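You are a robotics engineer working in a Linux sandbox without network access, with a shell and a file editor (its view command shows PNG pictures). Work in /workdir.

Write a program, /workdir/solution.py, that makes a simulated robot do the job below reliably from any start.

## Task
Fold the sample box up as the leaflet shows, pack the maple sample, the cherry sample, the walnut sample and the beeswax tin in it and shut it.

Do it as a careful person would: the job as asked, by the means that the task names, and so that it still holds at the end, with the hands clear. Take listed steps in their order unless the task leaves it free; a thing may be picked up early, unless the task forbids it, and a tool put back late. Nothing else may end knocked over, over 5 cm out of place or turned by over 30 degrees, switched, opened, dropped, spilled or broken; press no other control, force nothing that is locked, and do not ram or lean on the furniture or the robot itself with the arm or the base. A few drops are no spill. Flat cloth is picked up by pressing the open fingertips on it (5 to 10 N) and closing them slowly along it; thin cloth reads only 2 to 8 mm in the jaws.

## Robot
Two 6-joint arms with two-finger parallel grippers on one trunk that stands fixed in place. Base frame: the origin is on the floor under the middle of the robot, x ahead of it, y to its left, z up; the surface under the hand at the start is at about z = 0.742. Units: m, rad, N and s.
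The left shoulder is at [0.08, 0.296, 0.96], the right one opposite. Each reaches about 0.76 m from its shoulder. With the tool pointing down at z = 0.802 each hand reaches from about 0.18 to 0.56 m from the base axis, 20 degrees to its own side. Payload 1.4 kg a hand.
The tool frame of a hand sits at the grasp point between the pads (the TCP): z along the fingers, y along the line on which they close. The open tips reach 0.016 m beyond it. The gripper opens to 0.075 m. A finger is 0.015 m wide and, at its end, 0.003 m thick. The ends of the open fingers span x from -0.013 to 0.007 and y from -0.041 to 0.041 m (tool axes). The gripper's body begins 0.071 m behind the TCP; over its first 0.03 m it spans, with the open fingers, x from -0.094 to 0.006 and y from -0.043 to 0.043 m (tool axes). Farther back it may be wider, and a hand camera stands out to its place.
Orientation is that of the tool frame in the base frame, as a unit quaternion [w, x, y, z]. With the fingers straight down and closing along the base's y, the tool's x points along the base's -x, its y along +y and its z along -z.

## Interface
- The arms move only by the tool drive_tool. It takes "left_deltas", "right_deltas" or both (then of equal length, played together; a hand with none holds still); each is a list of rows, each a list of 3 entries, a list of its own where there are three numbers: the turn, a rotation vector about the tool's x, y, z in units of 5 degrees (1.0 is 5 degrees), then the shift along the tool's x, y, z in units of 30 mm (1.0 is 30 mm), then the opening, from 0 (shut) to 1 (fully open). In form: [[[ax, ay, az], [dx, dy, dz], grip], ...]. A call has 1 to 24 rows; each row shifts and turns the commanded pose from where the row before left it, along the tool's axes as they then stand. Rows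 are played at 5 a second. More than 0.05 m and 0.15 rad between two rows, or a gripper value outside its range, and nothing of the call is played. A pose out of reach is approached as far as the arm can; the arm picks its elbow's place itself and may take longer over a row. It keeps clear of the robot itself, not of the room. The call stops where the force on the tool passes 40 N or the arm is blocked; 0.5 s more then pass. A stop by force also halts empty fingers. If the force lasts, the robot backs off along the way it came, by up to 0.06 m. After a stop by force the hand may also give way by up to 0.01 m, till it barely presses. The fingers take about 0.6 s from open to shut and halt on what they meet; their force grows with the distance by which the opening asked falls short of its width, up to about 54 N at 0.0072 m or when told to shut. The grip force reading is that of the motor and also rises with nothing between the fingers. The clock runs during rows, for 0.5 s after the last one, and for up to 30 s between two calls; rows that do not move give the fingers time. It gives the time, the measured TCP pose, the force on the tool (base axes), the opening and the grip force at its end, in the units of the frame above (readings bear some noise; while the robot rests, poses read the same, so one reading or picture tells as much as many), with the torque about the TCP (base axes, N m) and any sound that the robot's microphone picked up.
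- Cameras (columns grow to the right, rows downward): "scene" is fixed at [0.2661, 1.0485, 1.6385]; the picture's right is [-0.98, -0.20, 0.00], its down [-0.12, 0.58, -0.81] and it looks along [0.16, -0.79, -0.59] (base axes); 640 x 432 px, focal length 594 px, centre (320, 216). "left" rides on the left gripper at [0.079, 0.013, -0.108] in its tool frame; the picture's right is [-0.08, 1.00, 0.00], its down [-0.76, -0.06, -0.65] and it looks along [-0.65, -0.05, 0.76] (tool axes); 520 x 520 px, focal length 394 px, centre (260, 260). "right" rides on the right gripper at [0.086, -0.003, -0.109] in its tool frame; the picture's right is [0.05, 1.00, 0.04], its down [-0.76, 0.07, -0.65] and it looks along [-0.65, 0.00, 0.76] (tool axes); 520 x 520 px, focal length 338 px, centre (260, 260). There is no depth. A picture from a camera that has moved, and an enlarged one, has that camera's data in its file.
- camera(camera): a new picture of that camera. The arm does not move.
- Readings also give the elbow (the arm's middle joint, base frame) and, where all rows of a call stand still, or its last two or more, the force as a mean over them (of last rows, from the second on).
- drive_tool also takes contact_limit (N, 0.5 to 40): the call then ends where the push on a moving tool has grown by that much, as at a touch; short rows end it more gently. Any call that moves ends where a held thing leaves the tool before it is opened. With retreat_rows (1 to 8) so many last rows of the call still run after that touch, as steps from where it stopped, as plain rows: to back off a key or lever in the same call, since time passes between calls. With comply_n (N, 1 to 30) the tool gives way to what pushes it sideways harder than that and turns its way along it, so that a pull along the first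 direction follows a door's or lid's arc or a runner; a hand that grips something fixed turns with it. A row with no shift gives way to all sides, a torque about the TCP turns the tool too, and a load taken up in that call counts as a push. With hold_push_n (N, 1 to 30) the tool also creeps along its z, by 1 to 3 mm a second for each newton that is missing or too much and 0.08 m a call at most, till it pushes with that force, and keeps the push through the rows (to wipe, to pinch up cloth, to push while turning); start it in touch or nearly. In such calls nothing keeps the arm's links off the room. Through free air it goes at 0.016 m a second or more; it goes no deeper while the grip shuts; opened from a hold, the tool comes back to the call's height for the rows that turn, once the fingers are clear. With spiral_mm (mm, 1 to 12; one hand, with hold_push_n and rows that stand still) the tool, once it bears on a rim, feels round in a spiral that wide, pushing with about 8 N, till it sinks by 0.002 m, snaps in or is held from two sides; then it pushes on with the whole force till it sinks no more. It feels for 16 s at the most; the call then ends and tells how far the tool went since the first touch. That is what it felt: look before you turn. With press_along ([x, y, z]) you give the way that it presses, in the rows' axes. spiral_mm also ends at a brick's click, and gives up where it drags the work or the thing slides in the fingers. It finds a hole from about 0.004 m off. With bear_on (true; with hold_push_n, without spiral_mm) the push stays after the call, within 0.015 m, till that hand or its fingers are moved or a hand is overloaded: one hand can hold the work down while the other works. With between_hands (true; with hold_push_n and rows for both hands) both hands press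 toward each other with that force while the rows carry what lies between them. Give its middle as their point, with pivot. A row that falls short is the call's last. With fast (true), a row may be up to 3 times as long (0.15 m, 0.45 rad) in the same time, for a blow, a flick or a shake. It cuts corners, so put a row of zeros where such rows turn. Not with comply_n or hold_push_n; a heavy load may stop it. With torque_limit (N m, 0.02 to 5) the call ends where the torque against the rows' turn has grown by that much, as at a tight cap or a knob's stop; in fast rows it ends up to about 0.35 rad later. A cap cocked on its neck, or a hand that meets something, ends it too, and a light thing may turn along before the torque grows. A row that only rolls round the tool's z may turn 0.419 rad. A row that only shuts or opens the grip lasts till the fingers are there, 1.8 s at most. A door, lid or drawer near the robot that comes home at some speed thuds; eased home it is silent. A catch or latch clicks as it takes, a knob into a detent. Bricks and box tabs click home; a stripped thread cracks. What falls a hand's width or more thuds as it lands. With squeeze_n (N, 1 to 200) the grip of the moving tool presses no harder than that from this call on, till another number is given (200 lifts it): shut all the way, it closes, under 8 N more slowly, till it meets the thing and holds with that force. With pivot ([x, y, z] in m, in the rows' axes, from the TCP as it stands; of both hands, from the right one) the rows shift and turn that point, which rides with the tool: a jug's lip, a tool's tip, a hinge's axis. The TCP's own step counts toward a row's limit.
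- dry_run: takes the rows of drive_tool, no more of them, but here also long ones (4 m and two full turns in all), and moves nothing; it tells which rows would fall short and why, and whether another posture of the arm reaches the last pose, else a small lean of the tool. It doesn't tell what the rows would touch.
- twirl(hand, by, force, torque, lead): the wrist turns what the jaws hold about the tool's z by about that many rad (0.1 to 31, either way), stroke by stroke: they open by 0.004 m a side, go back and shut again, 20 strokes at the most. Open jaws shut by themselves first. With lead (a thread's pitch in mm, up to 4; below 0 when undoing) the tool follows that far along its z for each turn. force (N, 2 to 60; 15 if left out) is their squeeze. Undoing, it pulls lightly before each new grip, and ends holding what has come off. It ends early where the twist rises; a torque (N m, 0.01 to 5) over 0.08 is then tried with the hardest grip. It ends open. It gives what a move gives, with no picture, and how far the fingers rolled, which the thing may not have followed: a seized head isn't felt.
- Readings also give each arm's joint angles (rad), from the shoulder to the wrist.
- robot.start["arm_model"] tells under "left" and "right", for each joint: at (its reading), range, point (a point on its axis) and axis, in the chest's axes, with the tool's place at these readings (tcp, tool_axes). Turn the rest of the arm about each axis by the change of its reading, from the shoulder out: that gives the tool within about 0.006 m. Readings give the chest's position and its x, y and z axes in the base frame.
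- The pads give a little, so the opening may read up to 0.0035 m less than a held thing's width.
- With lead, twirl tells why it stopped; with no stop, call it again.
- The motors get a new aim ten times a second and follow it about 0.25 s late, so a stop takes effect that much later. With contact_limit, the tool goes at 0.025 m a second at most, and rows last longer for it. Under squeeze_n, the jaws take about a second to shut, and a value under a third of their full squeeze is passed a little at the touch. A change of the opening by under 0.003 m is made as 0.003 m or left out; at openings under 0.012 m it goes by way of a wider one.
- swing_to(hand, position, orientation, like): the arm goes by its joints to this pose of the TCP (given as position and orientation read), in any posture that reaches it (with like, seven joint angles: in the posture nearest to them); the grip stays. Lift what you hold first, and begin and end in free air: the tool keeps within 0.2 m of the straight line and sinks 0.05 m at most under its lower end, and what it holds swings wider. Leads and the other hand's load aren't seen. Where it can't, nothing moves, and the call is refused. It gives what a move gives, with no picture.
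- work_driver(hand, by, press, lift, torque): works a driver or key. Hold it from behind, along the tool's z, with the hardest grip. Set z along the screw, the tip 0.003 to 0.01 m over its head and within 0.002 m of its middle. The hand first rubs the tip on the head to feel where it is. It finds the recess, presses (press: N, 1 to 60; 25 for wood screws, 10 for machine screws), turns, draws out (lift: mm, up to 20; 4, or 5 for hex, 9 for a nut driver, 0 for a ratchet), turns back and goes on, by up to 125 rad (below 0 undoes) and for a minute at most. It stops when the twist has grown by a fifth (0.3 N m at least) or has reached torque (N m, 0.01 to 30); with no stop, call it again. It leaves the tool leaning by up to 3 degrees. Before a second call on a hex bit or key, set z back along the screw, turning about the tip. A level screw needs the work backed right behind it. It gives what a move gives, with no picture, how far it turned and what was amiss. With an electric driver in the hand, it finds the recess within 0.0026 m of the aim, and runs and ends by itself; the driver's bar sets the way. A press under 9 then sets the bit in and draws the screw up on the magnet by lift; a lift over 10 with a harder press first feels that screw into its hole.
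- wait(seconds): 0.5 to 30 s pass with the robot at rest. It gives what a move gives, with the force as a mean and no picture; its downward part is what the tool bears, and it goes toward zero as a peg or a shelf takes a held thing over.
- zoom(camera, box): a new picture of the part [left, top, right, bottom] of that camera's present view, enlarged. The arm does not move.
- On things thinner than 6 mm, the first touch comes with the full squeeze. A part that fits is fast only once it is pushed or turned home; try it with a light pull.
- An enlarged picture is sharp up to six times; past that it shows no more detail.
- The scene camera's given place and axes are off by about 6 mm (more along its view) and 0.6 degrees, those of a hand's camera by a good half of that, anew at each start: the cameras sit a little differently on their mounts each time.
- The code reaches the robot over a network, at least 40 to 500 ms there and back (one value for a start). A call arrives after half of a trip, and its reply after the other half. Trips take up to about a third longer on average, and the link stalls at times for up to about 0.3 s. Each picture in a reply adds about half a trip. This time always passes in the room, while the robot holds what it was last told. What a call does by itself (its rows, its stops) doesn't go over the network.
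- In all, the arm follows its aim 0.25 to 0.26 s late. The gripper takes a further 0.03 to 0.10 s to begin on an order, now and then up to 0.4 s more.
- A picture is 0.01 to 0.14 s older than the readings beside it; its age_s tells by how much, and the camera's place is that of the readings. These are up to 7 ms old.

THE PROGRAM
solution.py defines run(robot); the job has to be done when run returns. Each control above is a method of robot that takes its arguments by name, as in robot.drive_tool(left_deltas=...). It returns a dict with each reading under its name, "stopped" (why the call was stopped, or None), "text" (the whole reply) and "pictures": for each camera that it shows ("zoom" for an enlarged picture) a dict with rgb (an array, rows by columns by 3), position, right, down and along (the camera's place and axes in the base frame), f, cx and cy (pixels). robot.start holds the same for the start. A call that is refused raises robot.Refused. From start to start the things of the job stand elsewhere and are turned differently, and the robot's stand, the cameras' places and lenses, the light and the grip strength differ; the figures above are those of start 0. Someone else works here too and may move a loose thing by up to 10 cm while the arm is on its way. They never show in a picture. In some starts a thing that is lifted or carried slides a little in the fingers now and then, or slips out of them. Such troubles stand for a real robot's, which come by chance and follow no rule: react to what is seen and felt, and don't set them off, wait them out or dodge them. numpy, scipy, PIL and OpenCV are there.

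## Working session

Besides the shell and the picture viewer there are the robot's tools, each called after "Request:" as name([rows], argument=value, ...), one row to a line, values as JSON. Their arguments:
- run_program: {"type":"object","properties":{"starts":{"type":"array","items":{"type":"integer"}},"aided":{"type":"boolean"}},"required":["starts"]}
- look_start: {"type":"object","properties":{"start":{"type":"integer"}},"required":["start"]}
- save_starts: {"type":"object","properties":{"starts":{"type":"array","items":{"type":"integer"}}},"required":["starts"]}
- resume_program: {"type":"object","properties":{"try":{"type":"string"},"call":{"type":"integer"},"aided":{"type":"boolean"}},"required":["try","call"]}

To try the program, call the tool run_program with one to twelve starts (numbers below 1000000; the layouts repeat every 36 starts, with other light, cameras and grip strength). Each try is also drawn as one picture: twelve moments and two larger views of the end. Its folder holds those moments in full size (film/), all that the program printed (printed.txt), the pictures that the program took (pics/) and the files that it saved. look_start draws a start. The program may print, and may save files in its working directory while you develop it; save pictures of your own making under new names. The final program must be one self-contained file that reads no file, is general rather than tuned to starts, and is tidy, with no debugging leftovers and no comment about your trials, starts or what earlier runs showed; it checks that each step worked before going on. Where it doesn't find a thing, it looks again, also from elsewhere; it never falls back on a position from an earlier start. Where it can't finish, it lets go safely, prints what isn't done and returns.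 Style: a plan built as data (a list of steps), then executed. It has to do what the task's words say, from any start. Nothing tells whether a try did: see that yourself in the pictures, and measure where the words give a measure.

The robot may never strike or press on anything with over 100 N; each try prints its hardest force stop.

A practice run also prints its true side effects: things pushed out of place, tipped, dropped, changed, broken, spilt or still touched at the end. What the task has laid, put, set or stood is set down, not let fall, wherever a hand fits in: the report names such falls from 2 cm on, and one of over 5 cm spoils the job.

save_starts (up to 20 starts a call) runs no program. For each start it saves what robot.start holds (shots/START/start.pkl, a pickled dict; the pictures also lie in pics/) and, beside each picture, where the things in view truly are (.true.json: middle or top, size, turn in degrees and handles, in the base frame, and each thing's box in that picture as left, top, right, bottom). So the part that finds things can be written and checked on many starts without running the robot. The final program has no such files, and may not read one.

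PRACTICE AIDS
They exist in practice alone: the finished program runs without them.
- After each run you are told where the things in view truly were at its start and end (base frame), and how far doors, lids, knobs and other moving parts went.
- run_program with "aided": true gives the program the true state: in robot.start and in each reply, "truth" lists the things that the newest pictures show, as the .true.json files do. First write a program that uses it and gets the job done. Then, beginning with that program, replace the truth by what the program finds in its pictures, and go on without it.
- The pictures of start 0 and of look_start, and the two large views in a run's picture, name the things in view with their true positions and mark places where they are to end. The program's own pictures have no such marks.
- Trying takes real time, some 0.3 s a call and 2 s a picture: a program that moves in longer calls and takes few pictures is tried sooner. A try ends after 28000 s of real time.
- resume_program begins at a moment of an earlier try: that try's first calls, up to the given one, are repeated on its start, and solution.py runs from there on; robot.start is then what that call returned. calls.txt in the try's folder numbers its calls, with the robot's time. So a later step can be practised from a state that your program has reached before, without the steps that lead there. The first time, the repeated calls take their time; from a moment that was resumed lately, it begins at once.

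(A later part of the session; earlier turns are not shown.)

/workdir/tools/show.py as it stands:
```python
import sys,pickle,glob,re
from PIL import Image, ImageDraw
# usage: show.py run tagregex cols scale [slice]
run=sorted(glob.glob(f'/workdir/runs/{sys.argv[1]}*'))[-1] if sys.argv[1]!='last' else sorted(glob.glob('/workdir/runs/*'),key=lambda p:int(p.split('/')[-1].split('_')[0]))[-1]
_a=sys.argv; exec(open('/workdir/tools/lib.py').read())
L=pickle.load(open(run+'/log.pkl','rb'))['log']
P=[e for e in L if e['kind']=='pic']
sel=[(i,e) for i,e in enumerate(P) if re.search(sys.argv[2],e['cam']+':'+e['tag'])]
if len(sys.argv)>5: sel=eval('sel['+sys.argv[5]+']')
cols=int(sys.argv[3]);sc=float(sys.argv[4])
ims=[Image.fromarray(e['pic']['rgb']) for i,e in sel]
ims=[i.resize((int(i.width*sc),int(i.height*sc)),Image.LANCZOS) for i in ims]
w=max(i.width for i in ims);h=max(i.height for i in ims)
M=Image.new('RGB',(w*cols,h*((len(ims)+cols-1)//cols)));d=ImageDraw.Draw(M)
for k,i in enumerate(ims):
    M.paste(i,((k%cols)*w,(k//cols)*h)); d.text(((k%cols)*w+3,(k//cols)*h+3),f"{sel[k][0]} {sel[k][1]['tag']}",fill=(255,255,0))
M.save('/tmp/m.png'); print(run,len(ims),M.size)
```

```bash
cd /workdir && cat exp/d2.py && wc -l src/*.py && cat src/shut.py
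```

```text
def main(spy):
  job=restore(spy,'110/s30'); steps(job,31)
    85 src/arm.py
   236 src/carton.py
    86 src/dev.py
    60 src/dev0.py
   503 src/fold.py
     4 src/head.py
   155 src/items.py
   266 src/job.py
    88 src/job0.py
   142 src/kin.py
   211 src/pack.py
    65 src/plan.py
   280 src/rig.py
   205 src/see.py
   163 src/shut.py
   110 src/space.py
   158 src/survey.py
  2817 total

    # ------------------------------------------------------------ the back wall and the lid

    def lidding(self, R, wall, lid, share=1.0):
        """The goal for shut fingers that hold back wall and lid at these angles, their tips a little past the free edge."""
        carton, front = self.carton, self.carton.way(0, -1, 0)
        name, lidward, angle = ("lid", 0.2855, wall + lid) if carton.angles["flap"] > 45 else ("flap", 0.328, wall + lid + 25)
        T = carton.frames({"back wall": wall, "lid": lid, "flap": carton.angles["flap"] + 10 * share})[name]
        edge = apply(T, (0, lidward, -CARD / 2))
        depth = min(np.interp(angle, (40, 90), (0.025, 0.032)), 1.1 * ((edge - corner_drop(R))[2] - self.table - 0.005))
        rise = np.interp(wall + lid, (60, 100), (30, -10))
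        force = share * np.interp(wall + lid, (20, 60), (2, 1.2)) * (cosd(rise) * front + sind(rise) * EZ)
        corner = TIP + np.sign(R[:, 1] @ front) * 0.003 * EY
        return Goal(tip_at(R, edge + depth * (sind(28) * front - cosd(28) * EZ if angle < 62 else -T[:3, 1]), corner), force, corner)

    def lift_lid(self, handles):
        """Holds the box by a wall and lifts the lid till the back wall stands upright. Gives the lifting hand's orientation."""
        hand, carton, options = self.hand("lid"), self.carton, []

        def way(R):
            return [self.lidding(R, *stage) for stage in RISING if sum(stage) > 178 - self.ajar()]

        def beside(R, up=0.0):
            return pose(None, carton.way(0, 0.012 + 0.6 * up, up)) @ self.lidding(R, carton.angles["back wall"], carton.angles["lid"], 0).pose

        for side, aside in itertools.product((1, -1), (0, 15, -15, 30, -30)):
            R = turn(np.cross(carton.way(0, -1, 0), EZ), 50) @ tool_axes(-EZ, carton.way(side, 0, 0)) @ turn(EY, aside)
            options.append(Option(abs(aside) / 2, [beside(R, 0.06), *(goal.pose for goal in way(R))], R))
        self.free_hands()
        option = self.hold_by(other_hand(hand), handles, self.feasible(hand, options, but=carton.carried_by("back wall")))
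        R = option.detail
        self.approach(hand, option, 0, joining=True)
        self.recheck(hand)
        self.unsure = {"back wall": (10, 92), "lid": (-5, 90)}
        self.rig.move({hand: [Goal(beside(R, 0.05)), Goal(beside(R)), *way(R)]}, speed=0.06, rest=1)
        s1(self, hand); peek(self, tag='lid') #D
        return R

    def raise_back(self, handles, least=30):
        """Folds the back wall up against the ears; let go, it springs about half way back."""
        hand, carton = self.hand("lid"), self.carton
        if carton.angles["back wall"] >= least:
            return
        R = self.lift_lid(handles)
        self.rig.move({hand: self.lidding(R, *RISING[-1])}, rest=6)
        peek(self, other_hand(hand), 'lid') #D
        eased = [self.lidding(R, *stage) for stage in ((72, 9, 0.5), (52, 3, 0), (30, 0, 0))]
        self.rig.move({hand: eased + [Goal(pose(None, carton.way(0, 0.04, 0.05)) @ eased[-1].pose)]}, speed=0.08, rest=1)
        carton.angles.update({"back wall": 39, "lid": 5})
        self.inspect(other_hand(hand))
        if carton.angles["back wall"] < least:
            raise Failure("the back wall doesn't come up")

    def lay_back(self, handles, most=20):
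        """Bends the lid back down to the table, where its wings and its flap can be folded."""
        hand, rig, carton = self.hand("lid"), self.rig, self.carton

        def goal(R, share, off=0.0, force=0.0):
            T = carton.frames({name: share * carton.angles[name] for name in ("back wall", "lid")})["lid"]
            return Goal(tip_at(R, apply(T, (0, 0.165, CARD / 2 + off)), lowest(R)), -force * T[:3, 2], TIP)

        if 180 - self.ajar() <= most:
            return
        options = [Option(cost, [goal(R, 1, 0.04).pose, goal(R, 1).pose, goal(R, 0).pose], R)
                   for cost, R in self.leanings(hand, carton.at(0, 150, 0), 20)]
        self.free_hands()
        option = self.hold_by(other_hand(hand), handles, self.feasible(hand, options, still=2))
        R = option.detail
        self.approach(hand, option, 0, joining=True)
        self.recheck(hand)
        self.unsure = {"back wall": (0, 50), "lid": (-10, 25)}
        rig.move({hand: [goal(R, 1), *(goal(R, share, force=2.5 - share) for share in (0.75, 0.5, 0.25)), goal(R, 0, force=12)]}, speed=0.06, rest=3)
        s1(self, hand); peek(self, tag='lid') #D
        rig.move({hand: [goal(R, 0), goal(R, 0.5), goal(R, 1, 0.04)]}, speed=0.08)
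        carton.angles.update({"back wall": 10, "lid": 0})
        self.inspect(other_hand(hand))
        if 180 - self.ajar() > most:
            raise Failure("the lid doesn't stay down")

    def ajar(self):
        """By how many degrees the lid stands open."""
        return 180 - self.carton.angles["back wall"] - self.carton.angles["lid"]

    def lower_lid(self, R):
        """Slides the fingertips down the raised lid toward its crease, till the flap hangs just over the front wall."""
        hand, rig, carton = self.hand("lid"), self.rig, self.carton
        R = turn(np.cross(carton.way(0, -1, 0), EZ), -20) @ R

        def goal(ajar, push, press):
            point = apply(carton.frames({"back wall": 90, "lid": 90 - ajar})["lid"], (0, 0.1325 + 0.036 / cosd(ajar), -CARD / 2))
            return Goal(tip_at(R, point), carton.way(0, -push, -press), TIP)

        rig.move({hand: [goal(55, 1, 1.8), goal(40, 0.7, 3), goal(25, 0.3, 4.8)]}, speed=0.05, rest=1)
        carton.angles.update({"back wall": 89, "lid": 66})
        for _ in range(6):
            s1(self, hand); peek(self, tag='lid') #D
            self.unsure = {"back wall": (60, 92), "lid": (30, 92), "flap": (40, 105)}
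            self.watch(other_hand(hand), reach=0.03)
            if abs(self.ajar() - 24) < 5:
                return
            rig.move({hand: Goal(raised(rig.aim(hand), 0.0006 * max(24 - self.ajar(), -15)), rig.arms[hand].load[:3], TIP)}, speed=0.03, rest=1)
        raise Failure("the lid doesn't come down")

    def tuck_flap(self, handles):
        """Brings the lid over with one hand; the other bends the flap in and lowers it behind the front wall."""
        hand, holder, rig, carton, options = self.hand("front"), self.hand("lid"), self.rig, self.carton, []
        if self.ajar() < 13:
            return

        def tucking(R, lidward, up, push=0.0, press=0.0):
            corner = TIP + np.sign(R[:, 1] @ carton.way(0, 1, 0)) * 0.003 * EY
            return Goal(tip_at(R, carton.at(0, lidward, up), corner), carton.way(0, push, -press), corner)

        def holding(sunk, push, press):
            return Goal(raised(on_lid, -sunk), carton.way(0, -push, -press), TIP)

        for side, aside in itertools.product((1, -1), (0, 15, -15, 30, -30)):
            R = turn(np.cross(carton.way(0, 1, 0), EZ), 45) @ tool_axes(-EZ, carton.way(side, 0, 0)) @ turn(EY, aside)
            options.append(Option(abs(aside) / 2, [tucking(R, *spot).pose for spot in ((-135, 115), (-65, 80), (-65, 57))], R))
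        option = self.choose(hand, options, but=list(carton.panels))
        R, lifted = option.detail, self.lift_lid(handles)
        self.let_go(hand, 0.04)
        rig.move({hand: Goal(pose(None, carton.way(0, -0.06, 0.02)) @ rig.aim(hand))})
        self.approach(hand, option, 0, joining=True)
        self.lower_lid(lifted)
        on_lid, push = rig.aim(holder), 4.0
        lidward, up = carton.measure(apply(carton.frames()["flap"], (0, 0.3145, -CARD / 2)))[1:]
        def tell(tag): s1(self, hand, tag=tag); s1(self, holder); peek(self, hand, 'lid') #D
        rig.move({hand: [tucking(R, lidward - 10, up + 8), tucking(R, lidward, up), tucking(R, lidward + 5, up - 4, 2.5, 1.5)]}, speed=0.04)
        tell('on') #D
        for _ in range(6):
            rig.move({hand: tucking(R, -65, 79, push, 0.5), holder: holding(0.001, 0.5 * push, 9)}, speed=0.025, rest=1)
            tell('push %.1f' % push) #D
            short = -68 - carton.measure(apply(rig.tool(hand), TIP))[1]
            if short < 0:
                break
            push += np.clip(0.5 + 0.25 * short, 0.5, 1.5)
        rig.move({hand: tucking(R, -66, 61, push + 0.5, 1), holder: holding(0.006, 0.5 * push, 12)}, speed=0.025, rest=1)
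        tell('low') #D
        rig.move({hand: [tucking(R, -80, 64), tucking(R, -135, 115)], holder: [holding(0.012, 0, 20), holding(0.017, 2, 22)]}, speed=0.06, rest=1)
        tell('home') #D
        self.unsure = {"back wall": (40, 92), "lid": (30, 95)}
        carton.angles.update({"back wall": 88, "lid": 90, "flap": 90})
        self.inspect(hand)
        if self.ajar() >= 13:
            raise Failure("the flap doesn't stay behind the front wall")

    def press_lid(self, most=3):
        """Presses the lid home, where the spring of its flap keeps it."""
        hand, carton = self.hand("front"), self.carton
        if self.ajar() < most:
            return
        options = [Option(cost, [tip_at(R, carton.at(0, -50, up), lowest(R)) for up in (110, 50)])
                   for cost, R in self.leanings(hand, carton.at(0, -50, 50), 30)]
        option = self.choose(hand, options, still=1)
        self.approach(hand, option, 0)
        self.unsure = {"back wall": (40, 92), "lid": (30, 95)}
        T = self.recheck(hand) @ option.poses[1]
        self.rig.move({hand: [Goal(T, -4 * EZ, TIP), Goal(T, carton.way(0, -2, -14), TIP)]}, speed=0.04, rest=3)
        self.unsure = {"back wall": (40, 92), "lid": (30, 95)}
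        self.inspect(hand)
        if self.ajar() >= most:
            raise Failure("the lid doesn't stay shut")
```

Request:
resume_program(try="110_start39", call=719, aided=true)

```text
start 39: the program ran to its end; ended at 1869 s after 44 calls; force stops 1, the hardest at 43 N; side effects: none; picture: runs/111_start39/film.png
truly, at the start (base frame, m): sample box middle [0.487, -0.193, 0.746], turned 19.0 degrees; maple sample middle [0.481, 0.333, 0.754], turned 123.0 degrees; sample box inside top [0.486, -0.191, 0.748], turned 19.0 degrees; cherry sample middle [0.578, 0.221, 0.754], turned -177.0 degrees; walnut sample middle [0.741, 0.145, 0.754], turned -32.0 degrees; beeswax tin middle [0.567, -0.548, 0.755], turned 15.0 degrees; sample box left side middle [0.371, -0.233, 0.746], turned to 0.0 degrees (shut 90.0, open 0.0); sample box left front ear middle [0.406, -0.335, 0.746], turned to -0.0 degrees (shut 90.0, open 0.0); sample box left back ear middle [0.336, -0.132, 0.746], turned to 0.0 degrees (shut 90.0, open 0.0); sample box front wall middle [0.522, -0.295, 0.746], turned to -0.0 degrees (shut 90.0, open 0.0); sample box back wall middle [0.452, -0.092, 0.746], turned to -0.0 degrees (shut 90.0, open 0.0); sample box wall top middle [0.531, -0.322, 0.746], turned to -0.0 degrees (shut 90.0, open 0.0); sample box left lid wing middle [0.312, -0.029, 0.746], turned to 0.0 degrees (shut 90.0, open 0.0); sample box inner wall middle [0.54, -0.349, 0.746], turned to -0.0 degrees (shut 90.0, open 0.0); sample box lid middle [0.418, 0.005, 0.746], turned to 0.0 degrees (shut 90.0, open 0.0); sample box right side middle [0.602, -0.153, 0.746], turned to 0.0 degrees (shut 90.0, open 0.0)
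truly, at the end (base frame, m): sample box middle [0.417, -0.07, 0.746], turned 1.0 degrees; maple sample middle [0.389, -0.108, 0.757], turned 179.0 degrees; sample box inside top [0.417, -0.068, 0.748], turned 1.0 degrees; cherry sample middle [0.386, -0.067, 0.757], turned 180.0 degrees; walnut sample middle [0.416, -0.015, 0.757], turned 0.0 degrees; beeswax tin middle [0.335, -0.37, 0.755], turned 47.0 degrees; sample box wall top middle [0.418, -0.148, 0.798], turned to 80.6 degrees (shut 90.0, open 0.0); sample box inner wall middle [0.418, -0.144, 0.773], turned to 98.5 degrees (shut 90.0, open 0.0); sample box front wall middle [0.418, -0.152, 0.772], turned to 89.5 degrees (shut 90.0, open 0.0); sample box left front ear middle [0.351, -0.149, 0.771], turned to 89.6 degrees (shut 90.0, open 0.0); sample box right front ear middle [0.485, -0.148, 0.771], turned to 89.6 degrees (shut 90.0, open 0.0); sample box left side middle [0.321, -0.071, 0.772], turned to 91.4 degrees (shut 90.0, open 0.0); sample box right side middle [0.513, -0.069, 0.772], turned to 91.3 degrees (shut 90.0, open 0.0); sample box left back ear middle [0.349, 0.008, 0.771], turned to 89.9 degrees (shut 90.0, open 0.0); sample box right back ear middle [0.484, 0.009, 0.771], turned to 90.4 degrees (shut 90.0, open 0.0); sample box back wall middle [0.416, 0.031, 0.764], turned to 42.0 degrees (shut 90.0, open 0.0)
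truly, parts that move: sample box left side turns from 90 (shut) to 0 (open) degrees: 0 at the start, 0 to 91.5 on the way, 91.4 at the end; sample box left front ear turns from 90 (shut) to 0 (open) degrees: -0 at the start, -0 to 89.6 on the way, 89.6 at the end; sample box left back ear turns from 90 (shut) to 0 (open) degrees: 0 at the start, 0 to 90 on the way, 89.9 at the end; sample box front wall turns from 90 (shut) to 0 (open) degrees: -0 at the start, -0 to 89.7 on the way, 89.5 at the end; sample box back wall turns from 90 (shut) to 0 (open) degrees: -0 at the start, -0 to 90.5 on the way, 42 at the end; sample box wall top turns from 90 (shut) to 0 (open) degrees: -0 at the start, -0 to 81.4 on the way, 80.6 at the end; sample box left lid wing turns from 90 (shut) to 0 (open) degrees: 0 at the start, 0 to 93.3 on the way, 93.3 at the end; sample box inner wall turns from 90 (shut) to 0 (open) degrees: -0 at the start, -0 to 99.5 on the way, 98.5 at the end
ailure("the box isn't seen where it should be")
sol.Failure: the box isn't seen where it should be
```

```bash
cd /workdir && ./o2 200 190; python3 tools/show.py 111 'lid' 4 0.55
```

```text
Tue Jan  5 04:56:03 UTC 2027
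/workdir/runs/111_start39
STEP 31 bring the lid over and tuck its flap in
   right cost 0 room 1.00 at (-0 -67 78) lean 45 z (-0 71) q (3 39 89 54 44 -3) q3>89  
   work cost 0 room 1.00 at (-0 265 39) lean 50 z (0 -77) q (-24 39 100 59 42 -31) q3>100  
   hold cost 0 room 1.00 at (0 -78 28) lean 1 z (-0 1) q (28 44 74 61 88 23) q3>74 apart 76 total 0 
  [726] watch nwing=90(93.3)[8/14] fit 353/486 moved [ 0. -1.] -0.0 err [-6. -1.  3.] tilt 0
  [732] watch nwing=90(93.3)[0/0] fit 305/442 moved [ 0. -2.] 0.2 err [-6. -2.  3.] tilt 0
     l aim [ -0.   49.5 164.9] is [ -0.2  48.9 167.2] F [1.8 2.7 0.2] push [ 0.  -0.9 -0.4] g0.0
  [735] lid: llw=93.3 lid=16 lf=77.1 rlw=91.2 box [0.408, -0.015, 0.746] 5.0 tilt 0
     l aim [-0.  46.1 69.1] is [ 7.4 59.5 51.4] F [2.2 1.2 0.7] push [-0.  -0.  -0.1] g0.0
  [741] lid: bw=79.9 lbe=89.9 llw=93.3 lid=8.1 rbe=90.4 rlw=91.2 box [0.411, -0.05, 0.746] 4.0 tilt 0
  [743] watch bw=88(79.9)[15/15] lid=89(8.1)[11/35] flap=37(None)[39/43] nwing=90(93.3)[0/0] fit 112/141 moved [  3. -32.] -0.9 err [-6.  0.  3.] tilt 0
     l aim [ 1.8 78.7 81.6] is [10.4 93.2 59.9] F [-0.6  0.2 -1.6] push [-0.2  0.2  1. ] g0.0
  [745] lid: bw=79.2 lbe=89.9 llw=93.3 lid=8.3 rbe=90.4 rlw=91.2 box [0.412, -0.051, 0.746] 4.0 tilt 0
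  [747] watch bw=81(79.2)[17/18] lid=78(8.3)[0/0] flap=96(None)[10/20] nwing=90(93.3)[0/0] fit 80/115 moved [ 0. -0.] -0.6 err [-6.  1.  3.] tilt 0
    on r aim [ -0.1 -59.3  71.7] is [  1.8 -53.7  71.5] F [-3.1 -1.8 -0.8] push [-0.  -0.2 -0.1] g0.0
     l aim [ 2.9 79.2 81.6] is [11.7 93.5 59.9] F [-0.2 -0.  -1.3] push [-0.2  0.2  1. ] g0.0
  [749] lid: bw=79.2 lbe=89.9 llw=93.3 lid=8.4 rbe=90.4 rlw=91.2 box [0.412, -0.051, 0.746] 4.0 tilt 0
    push 4.0 r aim [ -0.  -67.1  76.9] is [  4.3 -55.5  79.4] F [-0.1 -0.  -1.6] push [-0.3  0.3 -0. ] g0.0
     l aim [ 2.9 79.2 80.6] is [11.7 95.2 55.7] F [3.7 3.9 1.4] push [ 0.2 -1.  -1.9] g0.0
  [751] lid: bw=78.8 lbe=89.9 llw=93.3 lid=8.6 rbe=90.4 rlw=91.2 box [0.412, -0.051, 0.746] 4.0 tilt 0
    low r aim [ -0.  -68.1  58.9] is [  3.9 -55.8  62.6] F [ 0.8  0.5 -0.1] push [ 0.   0.5 -0.4] g0.0
     l aim [ 2.9 79.2 75.6] is [ 19.6 104.1  35.5] F [ 4.4  2.8 -0.4] push [0.2 0.3 0.1] g0.0
  [753] lid: bw=76.3 lbe=89.9 llw=93.3 lid=8.7 rbe=90.4 box [0.412, -0.051, 0.746] 4.0 tilt 0
    home r aim [  -0.1 -137.1  112.9] is [  -0.3 -137.2  113.3] F [-2.5 -0.6 -0.7] push [-0.2  0.5 -0.7] g0.0
     l aim [ 2.9 79.2 64.6] is [ 41.  136.    1.6] F [-2.6  1.4  4.9] push [ 0.2 -1.3 -3.5] g0.0
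  [755] lid: bw=73.2 lbe=89.9 llw=93.3 lid=9.4 rbe=90.4 box [0.412, -0.051, 0.746] 4.0 tilt 0
   right cost 14 room 1.00 at (57 -68 196) lean 0 z (-0 0) q (31 27 76 77 89 -4) q3>76  
  [760] watch bw=58(42.0)[2/9] lid=98(None)[5/36] nwing=90(93.3)[6/13] fit 160/300 moved [ -1. -25.] -3.4 err [-12.  -5.   3.] tilt 0
  [760] watch bw=93(42.0)[8/58] lid=84(None)[44/64] nwing=90(93.3)[2/2] fit 177/361 moved [ -2. -24.] -3.3 err [-13.  -4.   3.] tilt 0
  [760] watch bw=93(42.0)[6/58] lid=84(None)[43/64] nwing=90(93.3)[1/2] fit 200/357 moved [ -1. -25.] -3.4 err [-12.  -5.   3.] tilt 0
CHECKPOINT s31 call 760 clock 1855.2
   (130 s) bw=42 lbe=89.9 llw=93.3 box [0.417, -0.07, 0.746] 1.0 tilt 0
STEP 32 press the lid shut
   right cost 0 room 1.00 at (-0 -50 50) lean 0 z (-0 0) q (26 39 76 64 89 -0) q3>76  
  [763] watch bw=63(42.0)[0/15] lid=32(None)[0/5] fit 142/247 moved [9. 4.] -0.0 err [-3. -1.  3.] tilt 0
  [763] watch bw=64(42.0)[0/34] lid=31(None)[0/5] fit 143/264 moved [8. 4.] 0.1 err [-4. -1.  3.] tilt 0
  [763] watch bw=60(42.0)[0/14] lid=93(None)[2/6] fit 64/172 moved [ 7. 81.] -0.3 err [-6. 76.  3.] tilt 0
Traceback (most recent call last):
  File "solution.py", line 2629, in run
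  File "solution.py", line 2673, in main
  File "solution.py", line 2663, in steps
  File "solution.py", line 2513, in press_lid
    T = self.recheck(hand) @ option.poses[1]
  File "solution.py", line 1480, in recheck
  File "solution.py", line 1467, in watch
sol.Failure: the box isn't seen where it should be
/workdir/runs/111_start39 7 (1408, 572)
```

View /tmp/m.png

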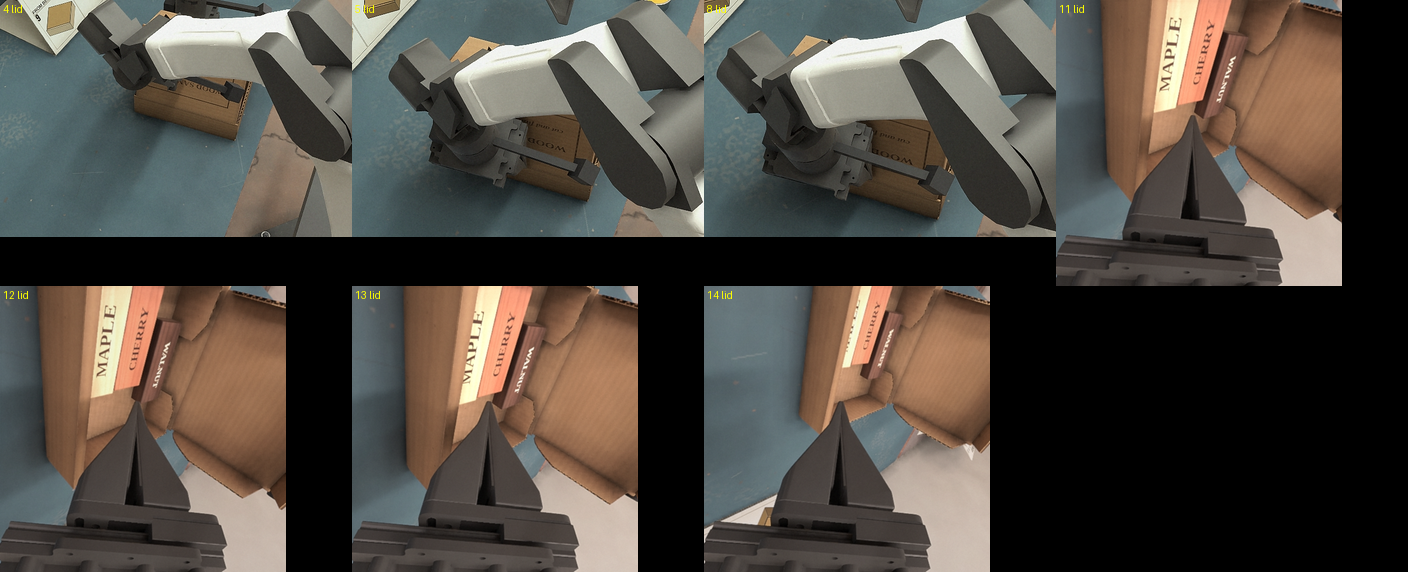

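```bash
cd /workdir && cat exp/d1.py; grep -n -A60 'CHECKPOINT s30' runs/110_start39/printed.txt | cut -c1-200 | grep -v '^\s*$' | head -70
```

```text
def main(spy):
  job=restore(spy,'102/s22','105:579'); job.carton.angles.update({'back wall':5,'lid':12,'flap':64}); job.unsure={}
  job.watch('left'); steps(job,24)
117:CHECKPOINT s30 call 719 clock 1778.4
118-   (31 s) bw=11.6 fw=89.5 iw=98.3 lbe=90 ls=91.4 lid=5 rbe=90.5 rlw=91.2 rs=91.3 wt=80.8 box [0.408, -0.015, 0.746] 5.0 tilt 0
119-STEP 31 raise the back wall and bring the lid over
120-   work cost 0 room 1.00 at (-0 236 56) lean 30 z (0 -50) q (-11 25 106 49 59 -11) q3>83  
121-   hold cost 0 room 1.00 at (0 -78 28) lean 1 z (-0 1) q (28 44 74 61 88 23) q3>74 apart 27 total 10 
122-  [723] watch nwing=90(93.3)[9/13] fit 351/484 moved [-0. -1.] -0.0 err [-7. -0.  3.] tilt 0
123-  [728] watch fwing=87(91.2)[13/16] fit 294/398 moved [ 3. -5.] 0.0 err [-4. -4.  3.] tilt 0
124-     l aim [ -0.   25.4 182.7] is [ -2.1  28.  182.6] F [2.6 2.5 0.9] push [ 0.1 -2.2  0.2] g60.5
125-  [731] lid: fw=90.3 iw=99.2 llw=93.3 ls=91.4 lid=12.4 lf=86.1 rfe=89.8 rlw=91.2 rs=91.3 wt=81.3 box [0.408, -0.022, 0.746] 6.0 tilt 0
126-     l aim [ -0.    0.  173.5] is [  0.1   0.1 171.3] F [ 4.1  4.4 -0.4] push [ 0.1 -0.4  0.3] g60.5
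127-  [735] lid: bw=90.5 fw=89.5 iw=98.3 llw=93.3 lid=18 lf=85.9 rbe=90.6 rfe=89.6 rlw=91.2 wt=80.8 box [0.41, -0.04, 0.746] 5.0 tilt 0
128-     l aim [  0.  -21.1 159.7] is [ -0.3 -21.1 161.6] F [ 7.4  6.5 -0.9] push [ 0.1 -0.9 -1. ] g60.5
129-  [737] lid: bw=90.5 fw=89.5 iw=98.3 llw=93.3 lid=24 lf=88.7 rbe=90.6 rfe=89.6 rlw=91.2 wt=80.8 box [0.412, -0.053, 0.746] 5.0 tilt 0
130-     l aim [  0.  -38.9 141.7] is [ -0.1 -41.3 144.3] F [2.4 3.4 1.6] push [-0.  -0.3 -0.8] g60.2
131-  [739] lid: bw=90.5 fw=89.5 iw=98.3 llw=93.3 lid=38.6 lf=85.9 rfe=89.6 rlw=91.2 rs=91.3 wt=80.8 box [0.412, -0.053, 0.746] 5.0 tilt 0
132-     l aim [  0.  -53.5 118.5] is [ -0.5 -56.7 120.9] F [3.7 2.9 1.3] push [-0.2 -0.1 -1.2] g60.2
133-  [741] lid: bw=90.5 fw=89.5 iw=98.3 llw=93.3 lid=54.9 lf=85.8 rfe=89.6 rlw=91.2 rs=91.3 wt=80.8 box [0.412, -0.053, 0.746] 5.0 tilt 0
134-     l aim [  0.  -63.4  88.5] is [  0.1 -67.7  92.9] F [5.3 4.9 1.6] push [-0.4 -0.1 -1.5] g60.2
135-  [743] lid: fw=89.5 iw=98.3 llw=93.3 ls=91.4 lid=73.6 lf=83.9 rfe=89.6 rlw=91.2 rs=91.3 wt=80.8 box [0.412, -0.053, 0.746] 5.0 tilt 0
136-   right cost 14 room 1.00 at (55 -68 208) lean 0 z (-0 0) q (34 31 66 82 89 -4) q3>66  
137-  [749] watch bw=96(None)[30/58] lid=81(39.0)[21/65] flap=80(83.9)[2/54] fwing=87(91.2)[8/16] fit 200/495 moved [ -5. -33.] -0.5 err [-13.  -0.   3.] tilt 0
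138-  [749] watch bw=50(None)[29/41] lid=38(39.0)[28/37] flap=80(83.9)[34/68] nwing=99(93.3)[34/92] fwing=88(91.2)[43/52] fit 349/599 moved [ -2. -34.] -0.9 err [-10.  -1.   3.] tilt 0
139-Traceback (most recent call last):
140-  File "solution.py", line 2626, in run
141-    try: main(spy)
142-         ~~~~^^^^^
143-  File "solution.py", line 2671, in main
144-    job.inspect('right'); steps(job,21)
145-                          ~~~~~^^^^^^^^
146-  File "solution.py", line 2660, in steps
147-    t=time.time(); print('STEP',k,words); action(job,*args); checkpoint(job,'s%d'%k); print('   (%.0f s)'%(time.time()-t),angles(job.rig.robot))
148-                                          ~~~~~~^^^^^^^^^^^
149-  File "solution.py", line 2453, in swing_lid
150-    raise Failure("the lid springs open again")
151-sol.Failure: the lid springs open again
152-                                                                                                                                                                                                    
```

```bash
cd /workdir && cat src/job.py
```

```text
# ---------------------------------------------------------------- moving and looking

TIP = vec(-0.001, 0, 0.0165)
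USUAL_POSTURE = vec(0.5, 0.5, 1.4, 1, 1.57, 0)
PARKED = vec(-0.3, -0.7, 2.2, 1.2, 1.57, 0)
OVERVIEW = [vec(1.2, -0.4, 1.8, 1.3, 2.1, -1.8), vec(0.8, -0.4, 1.4, 1.3, 1.4, -1.7), vec(0.4, 0.1, 1.0, 1.3, 1.9, -1.9),
            vec(0.3, -0.1, 1.4, 1.4, 2.2, -1.9), vec(-0.2, -0.5, 1.9, 1.3, 2.2, -1.7)]


def tip_at(R, point, tip=TIP):
    return pose(R, point - R @ tip)


def lowest(R):
    """The part of the shut fingertips that meets a level surface first."""
    return TIP - vec(0.005, 0.003, 0) * np.tanh(15 * R[2, :3])


def raised(T, height):
    return pose(None, height * EZ) @ T


def withdrawn(T, height=0.055):
    """A hand's pose, raised along what stands between its jaws."""
    return pose(None, height * unit(EZ - T[:3, 1] * T[2, 1])) @ T


def borne_out(tally, names):
    """The share of these panels' edges that was found where it was looked for."""
    return np.divide(*sum((tally[name] for name in names), vec(3, 3)))


class Option:
    """A way for a hand to do something: what speaks against it, the poses that it passes, and any detail."""

    def __init__(self, cost, poses, detail=None):
        self.cost, self.poses, self.detail = cost, poses, detail
        self.postures = self.balls = None

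    def __lt__(self, other):
        return self.cost < other.cost


class Bench:
    """What is known of the workplace, and how the arms get about in it."""

    def __init__(self, robot):
        self.rig = Rig(robot)
        self.table = 0.742
        self.tabletop = Block(np.eye(4), (0.6, -0.5, 0), (1, 0.4, 1.1))
        self.carton, self.station, self.unsure = None, None, {}
        self.items, self.packed, self.carried = {}, {}, None
        self.clasping = set()

    def low_things(self, but=()):
        """The table and what lies on it, but for some panels or items."""
        return ([floor(self.table)] + (self.carton.blocks(but=but) if self.carton else [])
                + [item.block() for name, item in self.items.items() if name not in (*but, *self.packed, self.carried)])

    def travel(self, hand, q, extra=()):
        arm = self.rig.arms[hand]
        self.rig.anchor(hand)
        if np.abs(arm.aim - q).max() < 1e-3:
            return
        obstacles = TRUNK + [self.tabletop] + self.low_things() + [Balls(self.rig.balls(other_hand(hand)))] + list(extra)
        way = find_way(arm, q, self.rig.gap(hand), obstacles)
        if way is None:
            raise Failure(f"the {hand} arm finds no free way")
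        self.rig.swing(hand, way)

    def park(self, hand):
        self.let_go(hand)
        self.travel(hand, PARKED)

    def postures(self, hand, poses):
        """Motor angles for a series of poses; None if one is out of reach."""
        arm, found = self.rig.arms[hand], [USUAL_POSTURE]
        for T in poses:
            if np.linalg.norm(apply(T, (-0.044, 0, -0.166)) - arm.chain.points[0] - 0.04 * EZ) > 0.62:
                return None
            q, miss = arm.solve(T, found[-1])
            if miss > 5e-4:
                return None
            found.append(q)
        return found[1:]

    def feasible(self, hand, options, gap=0.0, but=(), avoid=(), fingers=6, still=99, press=0, pressing=1, also=()):
        """Yields the options that are in reach and leave room, the best first, with their postures and the space they take."""
        arm, ready = self.rig.arms[hand], []
        high, low = TRUNK + [self.tabletop], self.low_things(but) + list(also)
        for option in sorted(options):
            while ready and ready[0].cost <= option.cost:
                yield heapq.heappop(ready)
            option.postures, spaces, room = self.postures(hand, option.poses), [], 1.0
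            for k, q in enumerate(option.postures or ()):
                spaces.append(arm_balls(arm, q, gap))
                room = min(room, np.min((q - arm.chain.low) / SAFE_FROM_LOW), np.min((arm.chain.high - q) / SAFE_FROM_HIGH),
                           *((thing.clearance(spaces[k]) - 0.008) / 0.025 for thing in high),
                           *((thing.clearance(spaces[k]) - 0.012) / 0.04 for thing in avoid),
                           *(thing.clearance(spaces[k][fingers:]) / 0.012 for thing in (low if k < still else low[:1])))
            if spaces and room > 0 and press:
                spaces.append(arm_balls(arm, arm.beyond(option.postures[pressing], Goal(option.poses[pressing], -press * EZ, TIP).load), gap))
                room = min(room, *((thing.clearance(spaces[-1]) - 0.008) / 0.025 for thing in [*TRUNK, *avoid]))
            if spaces and room > 0:
                option.cost += 40 * (1 - room) + 70 * max(0, 1.1 - min(q[2] for q in option.postures))
                option.balls = np.vstack(spaces)
                option.room = room #D
                heapq.heappush(ready, option)
        yield from sorted(ready)

    def choose(self, hand, options, *limits, **more):
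        for option in self.feasible(hand, options, *limits, **more):
            tell(self, hand, option) #D
            return option
        raise Failure(f"the {hand} hand has no room")

    def team(self, workers, holders):
        """The best pair of a working and a holding hand's options that keep clear of each other."""
        workers, best = list(itertools.islice(workers, 30)), (np.inf, None)
        for holder in holders if workers else ():
            if holder.cost + workers[0].cost >= best[0]:
                break
            for worker in workers:
                room = min(1, (Balls(worker.balls).clearance(holder.balls) - 0.008) / 0.025)
                if room > 0:
                    best = min(best, (holder.cost + worker.cost + 40 * (1 - room), (worker, holder)))
        if best[1] is None:
            raise Failure("the hands have no room to work together")
        tell(self, 'work', best[1][0]); tell(self, 'hold', best[1][1], 'apart %.0f total %.0f' % (1000 * Balls(best[1][0].balls).clearance(best[1][1].balls), best[0])) #D
        return best[1]

    def leanings(self, hand, point, most=50):
        """(Cost, orientation) of a hand that points down at a place."""
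        home = unit((self.rig.arms[hand].chain.points[0] - point) * (1, 1, 0))
        for lean in range(0, most + 1, 10):
            for aside in (0, -30, 30, -60, 60, -90, 90) if lean else (0,):
                tilt = turn(np.cross(EZ, turn(EZ, aside) @ home), lean)
                for roll in (0, -45, 45, -90, 90):
                    yield lean ** 2 / 30 + abs(aside) / 30 + abs(roll) / 30, tilt @ tool_axes(-EZ, turn(EZ, roll) @ home)

    def approach(self, hand, option, gap, joining=False):
        """Takes a hand to the first pose of an option. Unless it joins the other hand, that one makes way if it must."""
        self.set_gap(hand, gap)
        if not joining and Balls(option.balls).clearance(self.rig.balls(other_hand(hand))) < 0.03:
            self.park(other_hand(hand))
        self.travel(hand, option.postures[0])

    def hold(self, hand, spots, workers, force=24, also=()):
        """Presses the box to the table at one of the spots (cost, nearer, lidward). Gives the other hand's option that suits it."""
        options = [Option(cost + more, [tip_at(R, self.carton.at(*spot, up), lowest(R)) for up in (30, 1.5, 70)])
                   for cost, *spot in spots for more, R in self.leanings(hand, self.carton.at(*spot, 0), 40)]
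        worker, holder = self.team(workers, self.feasible(hand, options, press=force, also=also))
        self.approach(hand, holder, 0)
        T = holder.poses[1]
        self.rig.move({hand: [Goal(raised(T, 0.006)), Goal(raised(T, -0.001), rows=2), Goal(T, -force * EZ, lowest(T))]}, speed=0.06)
        return worker

    def clasps(self, handles):
        """(Cost, pose) of a hand that has a wall between its jaws; handles gives the spots for each wall."""
        carton = self.carton
        for wall, spots in handles.items():
            panel = carton.panels[wall]
            along = carton.place[:3, :3] @ panel.axis
            slope = carton.frames({wall: carton.angles[wall] - 90})[wall] @ inverse(carton.place)
            for (cost, *spot), side, lean in itertools.product(spots, (1, -1), range(-50, 51, 10)):
                R = turn(np.cross(EZ, along), lean) @ tool_axes(-EZ, side * along)
                yield cost + lean ** 2 / 40, slope @ tip_at(R, carton.at(*spot, 1000 * panel.length - 23))

    def clasp(self, hand, option, force=8, squeeze=25):
        """Takes a wall between the jaws and holds the box down by it."""
        T = self.recheck(hand) @ option.poses[1]
        self.clasping.add(hand)
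        self.rig.move({hand: [Goal(withdrawn(T, 0.035)), Goal(T), Goal(T, opening=0), Goal(T, rows=5), Goal(T, -force * EZ, TIP)]},
                      speed=0.06, squeeze_n=squeeze)
        return T

    def hold_by(self, hand, handles, workers):
        """Holds the box by a wall. Gives the other hand's option that suits it."""
        options = [Option(cost, [withdrawn(T), T]) for cost, T in self.clasps(handles)]
        worker, holder = self.team(workers, self.feasible(hand, options, 0.03, but=self.carton.carried_by(*handles), press=8))
        self.approach(hand, holder, 0.034)
        self.clasp(hand, holder)
        return worker

    def let_go(self, hand, height=0.06):
        """Lifts a hand that presses on the box or clasps it."""
        if hand in self.clasping:
            T = self.rig.tool(hand)
            self.rig.move({hand: [Goal(T, opening=0.034), Goal(T, rows=4), Goal(withdrawn(T, height))]}, squeeze_n=200)
            self.clasping.remove(hand)
        elif self.rig.arms[hand].load.any():
            T = self.rig.aim(hand)
            self.rig.move({hand: [Goal(T), Goal(raised(T, 0.01), rows=2), Goal(raised(T, height))]})

    def free_hands(self):
        for hand in HANDS:
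            self.let_go(hand)

    def settle(self, hand, goal, within=0.0012):
        """Brings a hand that has come to rest near a goal closer to it."""
        for _ in range(3):
            lag = goal.pose[:3, 3] - self.rig.tool(hand)[:3, 3]
            if np.linalg.norm(lag) < within:
                break
            further = copy.copy(goal)
            further.pose = pose(None, np.clip(0.8 * lag, -0.006, 0.006)) @ self.rig.aim(hand)
            self.rig.move({hand: further})

    def set_gap(self, hand, gap):
        if abs(self.rig.arms[hand].grip * 0.075 - gap) > 1e-4:
            self.rig.move({hand: Goal(self.rig.aim(hand), opening=gap)}, rest=2, squeeze_n=200)

    def viewpoint(self, hand, point, toward):
        """Takes a hand to where its camera looks down on a point, from about the given side."""
        arm, options = self.rig.arms[hand], []
        sight = arm.mount[:3, :3] @ unit((0, -0.17, 1))
        for aside in range(-150, 181, 30):
            for lean in (-20, 0, 20):
                for sideways in (0, -20, 20):
                    R = tool_axes(-EZ, turn(EZ, aside) @ toward) @ turn(EY, -lean) @ turn(EX, sideways)
                    for distance in (0.33, 0.39):
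                        T = tip_at(R, point, arm.mount[:3, 3] + distance * sight)
                        options.append(Option(abs(aside) / 4 + (lean + 20) / 5 + abs(sideways) / 10 + 30 * distance, [T]))
        avoid = [Balls(self.rig.balls(other_hand(hand))), floor(self.table + 0.02)]
        self.travel(hand, self.choose(hand, options, self.rig.gap(hand), fingers=0, avoid=avoid).postures[0])

    def watch(self, *hands, reach=0.015):
        """Finds the box and the creases in doubt anew, with these hands' cameras and the scene camera."""
        carton, corners = self.carton, self.carton.corners()
        for hand in hands:
            self.rig.anchor(hand)
        views = [*map(self.rig.look, hands), self.rig.look_scene(np.vstack([corners, corners + 0.05 * EZ]))]
        place, angles, eyes = carton.place, carton.angles, [view.place for view in views]
        before = copy.deepcopy(self.carton), eyes #D
        for reach in [reach] + [wider for wider in (0.048, 0.12) if wider > reach]:
            carton.angles = dict(angles)
            tally = carton.track(views, self.unsure, reach)
            report(self, views, before, self.unsure, reach, tally) #D
            strain = max(np.linalg.norm(np.cross(*(apply(inverse(T), carton.place[:3, 3]) for T in (eye, view.place))))
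                         / np.linalg.norm(eye[:3, 3] - place[:3, 3]) for eye, view in zip(eyes, views))
            if (strain < 0.008 and sum(tally.values())[0] > 40 and borne_out(tally, tally) > 0.52
                    and borne_out(tally, carton.carried_by(*self.unsure)) > 0.43):
                self.unsure = {}
                return tally
            carton.place, carton.angles = place, angles
            for view, eye in zip(views, eyes):
                view.place = eye
        raise Failure("the box isn't seen where it should be")

    def inspect(self, hand, reach=0.03):
        """Takes both hands off the box and finds it anew from above."""
        self.free_hands()
        self.park(other_hand(hand))
        middle = self.carton.corners().mean(axis=0)
        self.viewpoint(hand, middle, self.rig.arms[hand].chain.points[0] - middle)
        self.watch(hand, reach=reach)

    def recheck(self, *hands):
        """Makes sure that the box is still about where the hands were sent. Gives the way that it has moved."""
        before = self.carton.place
        self.watch(*hands, reach=0.006)
        if np.linalg.norm(difference(before, self.carton.place) * (1, 1, 0, 0, 0, 0.15)) > 0.02:
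            raise Failure("the box has been moved")
        return self.carton.place @ inverse(before)
```

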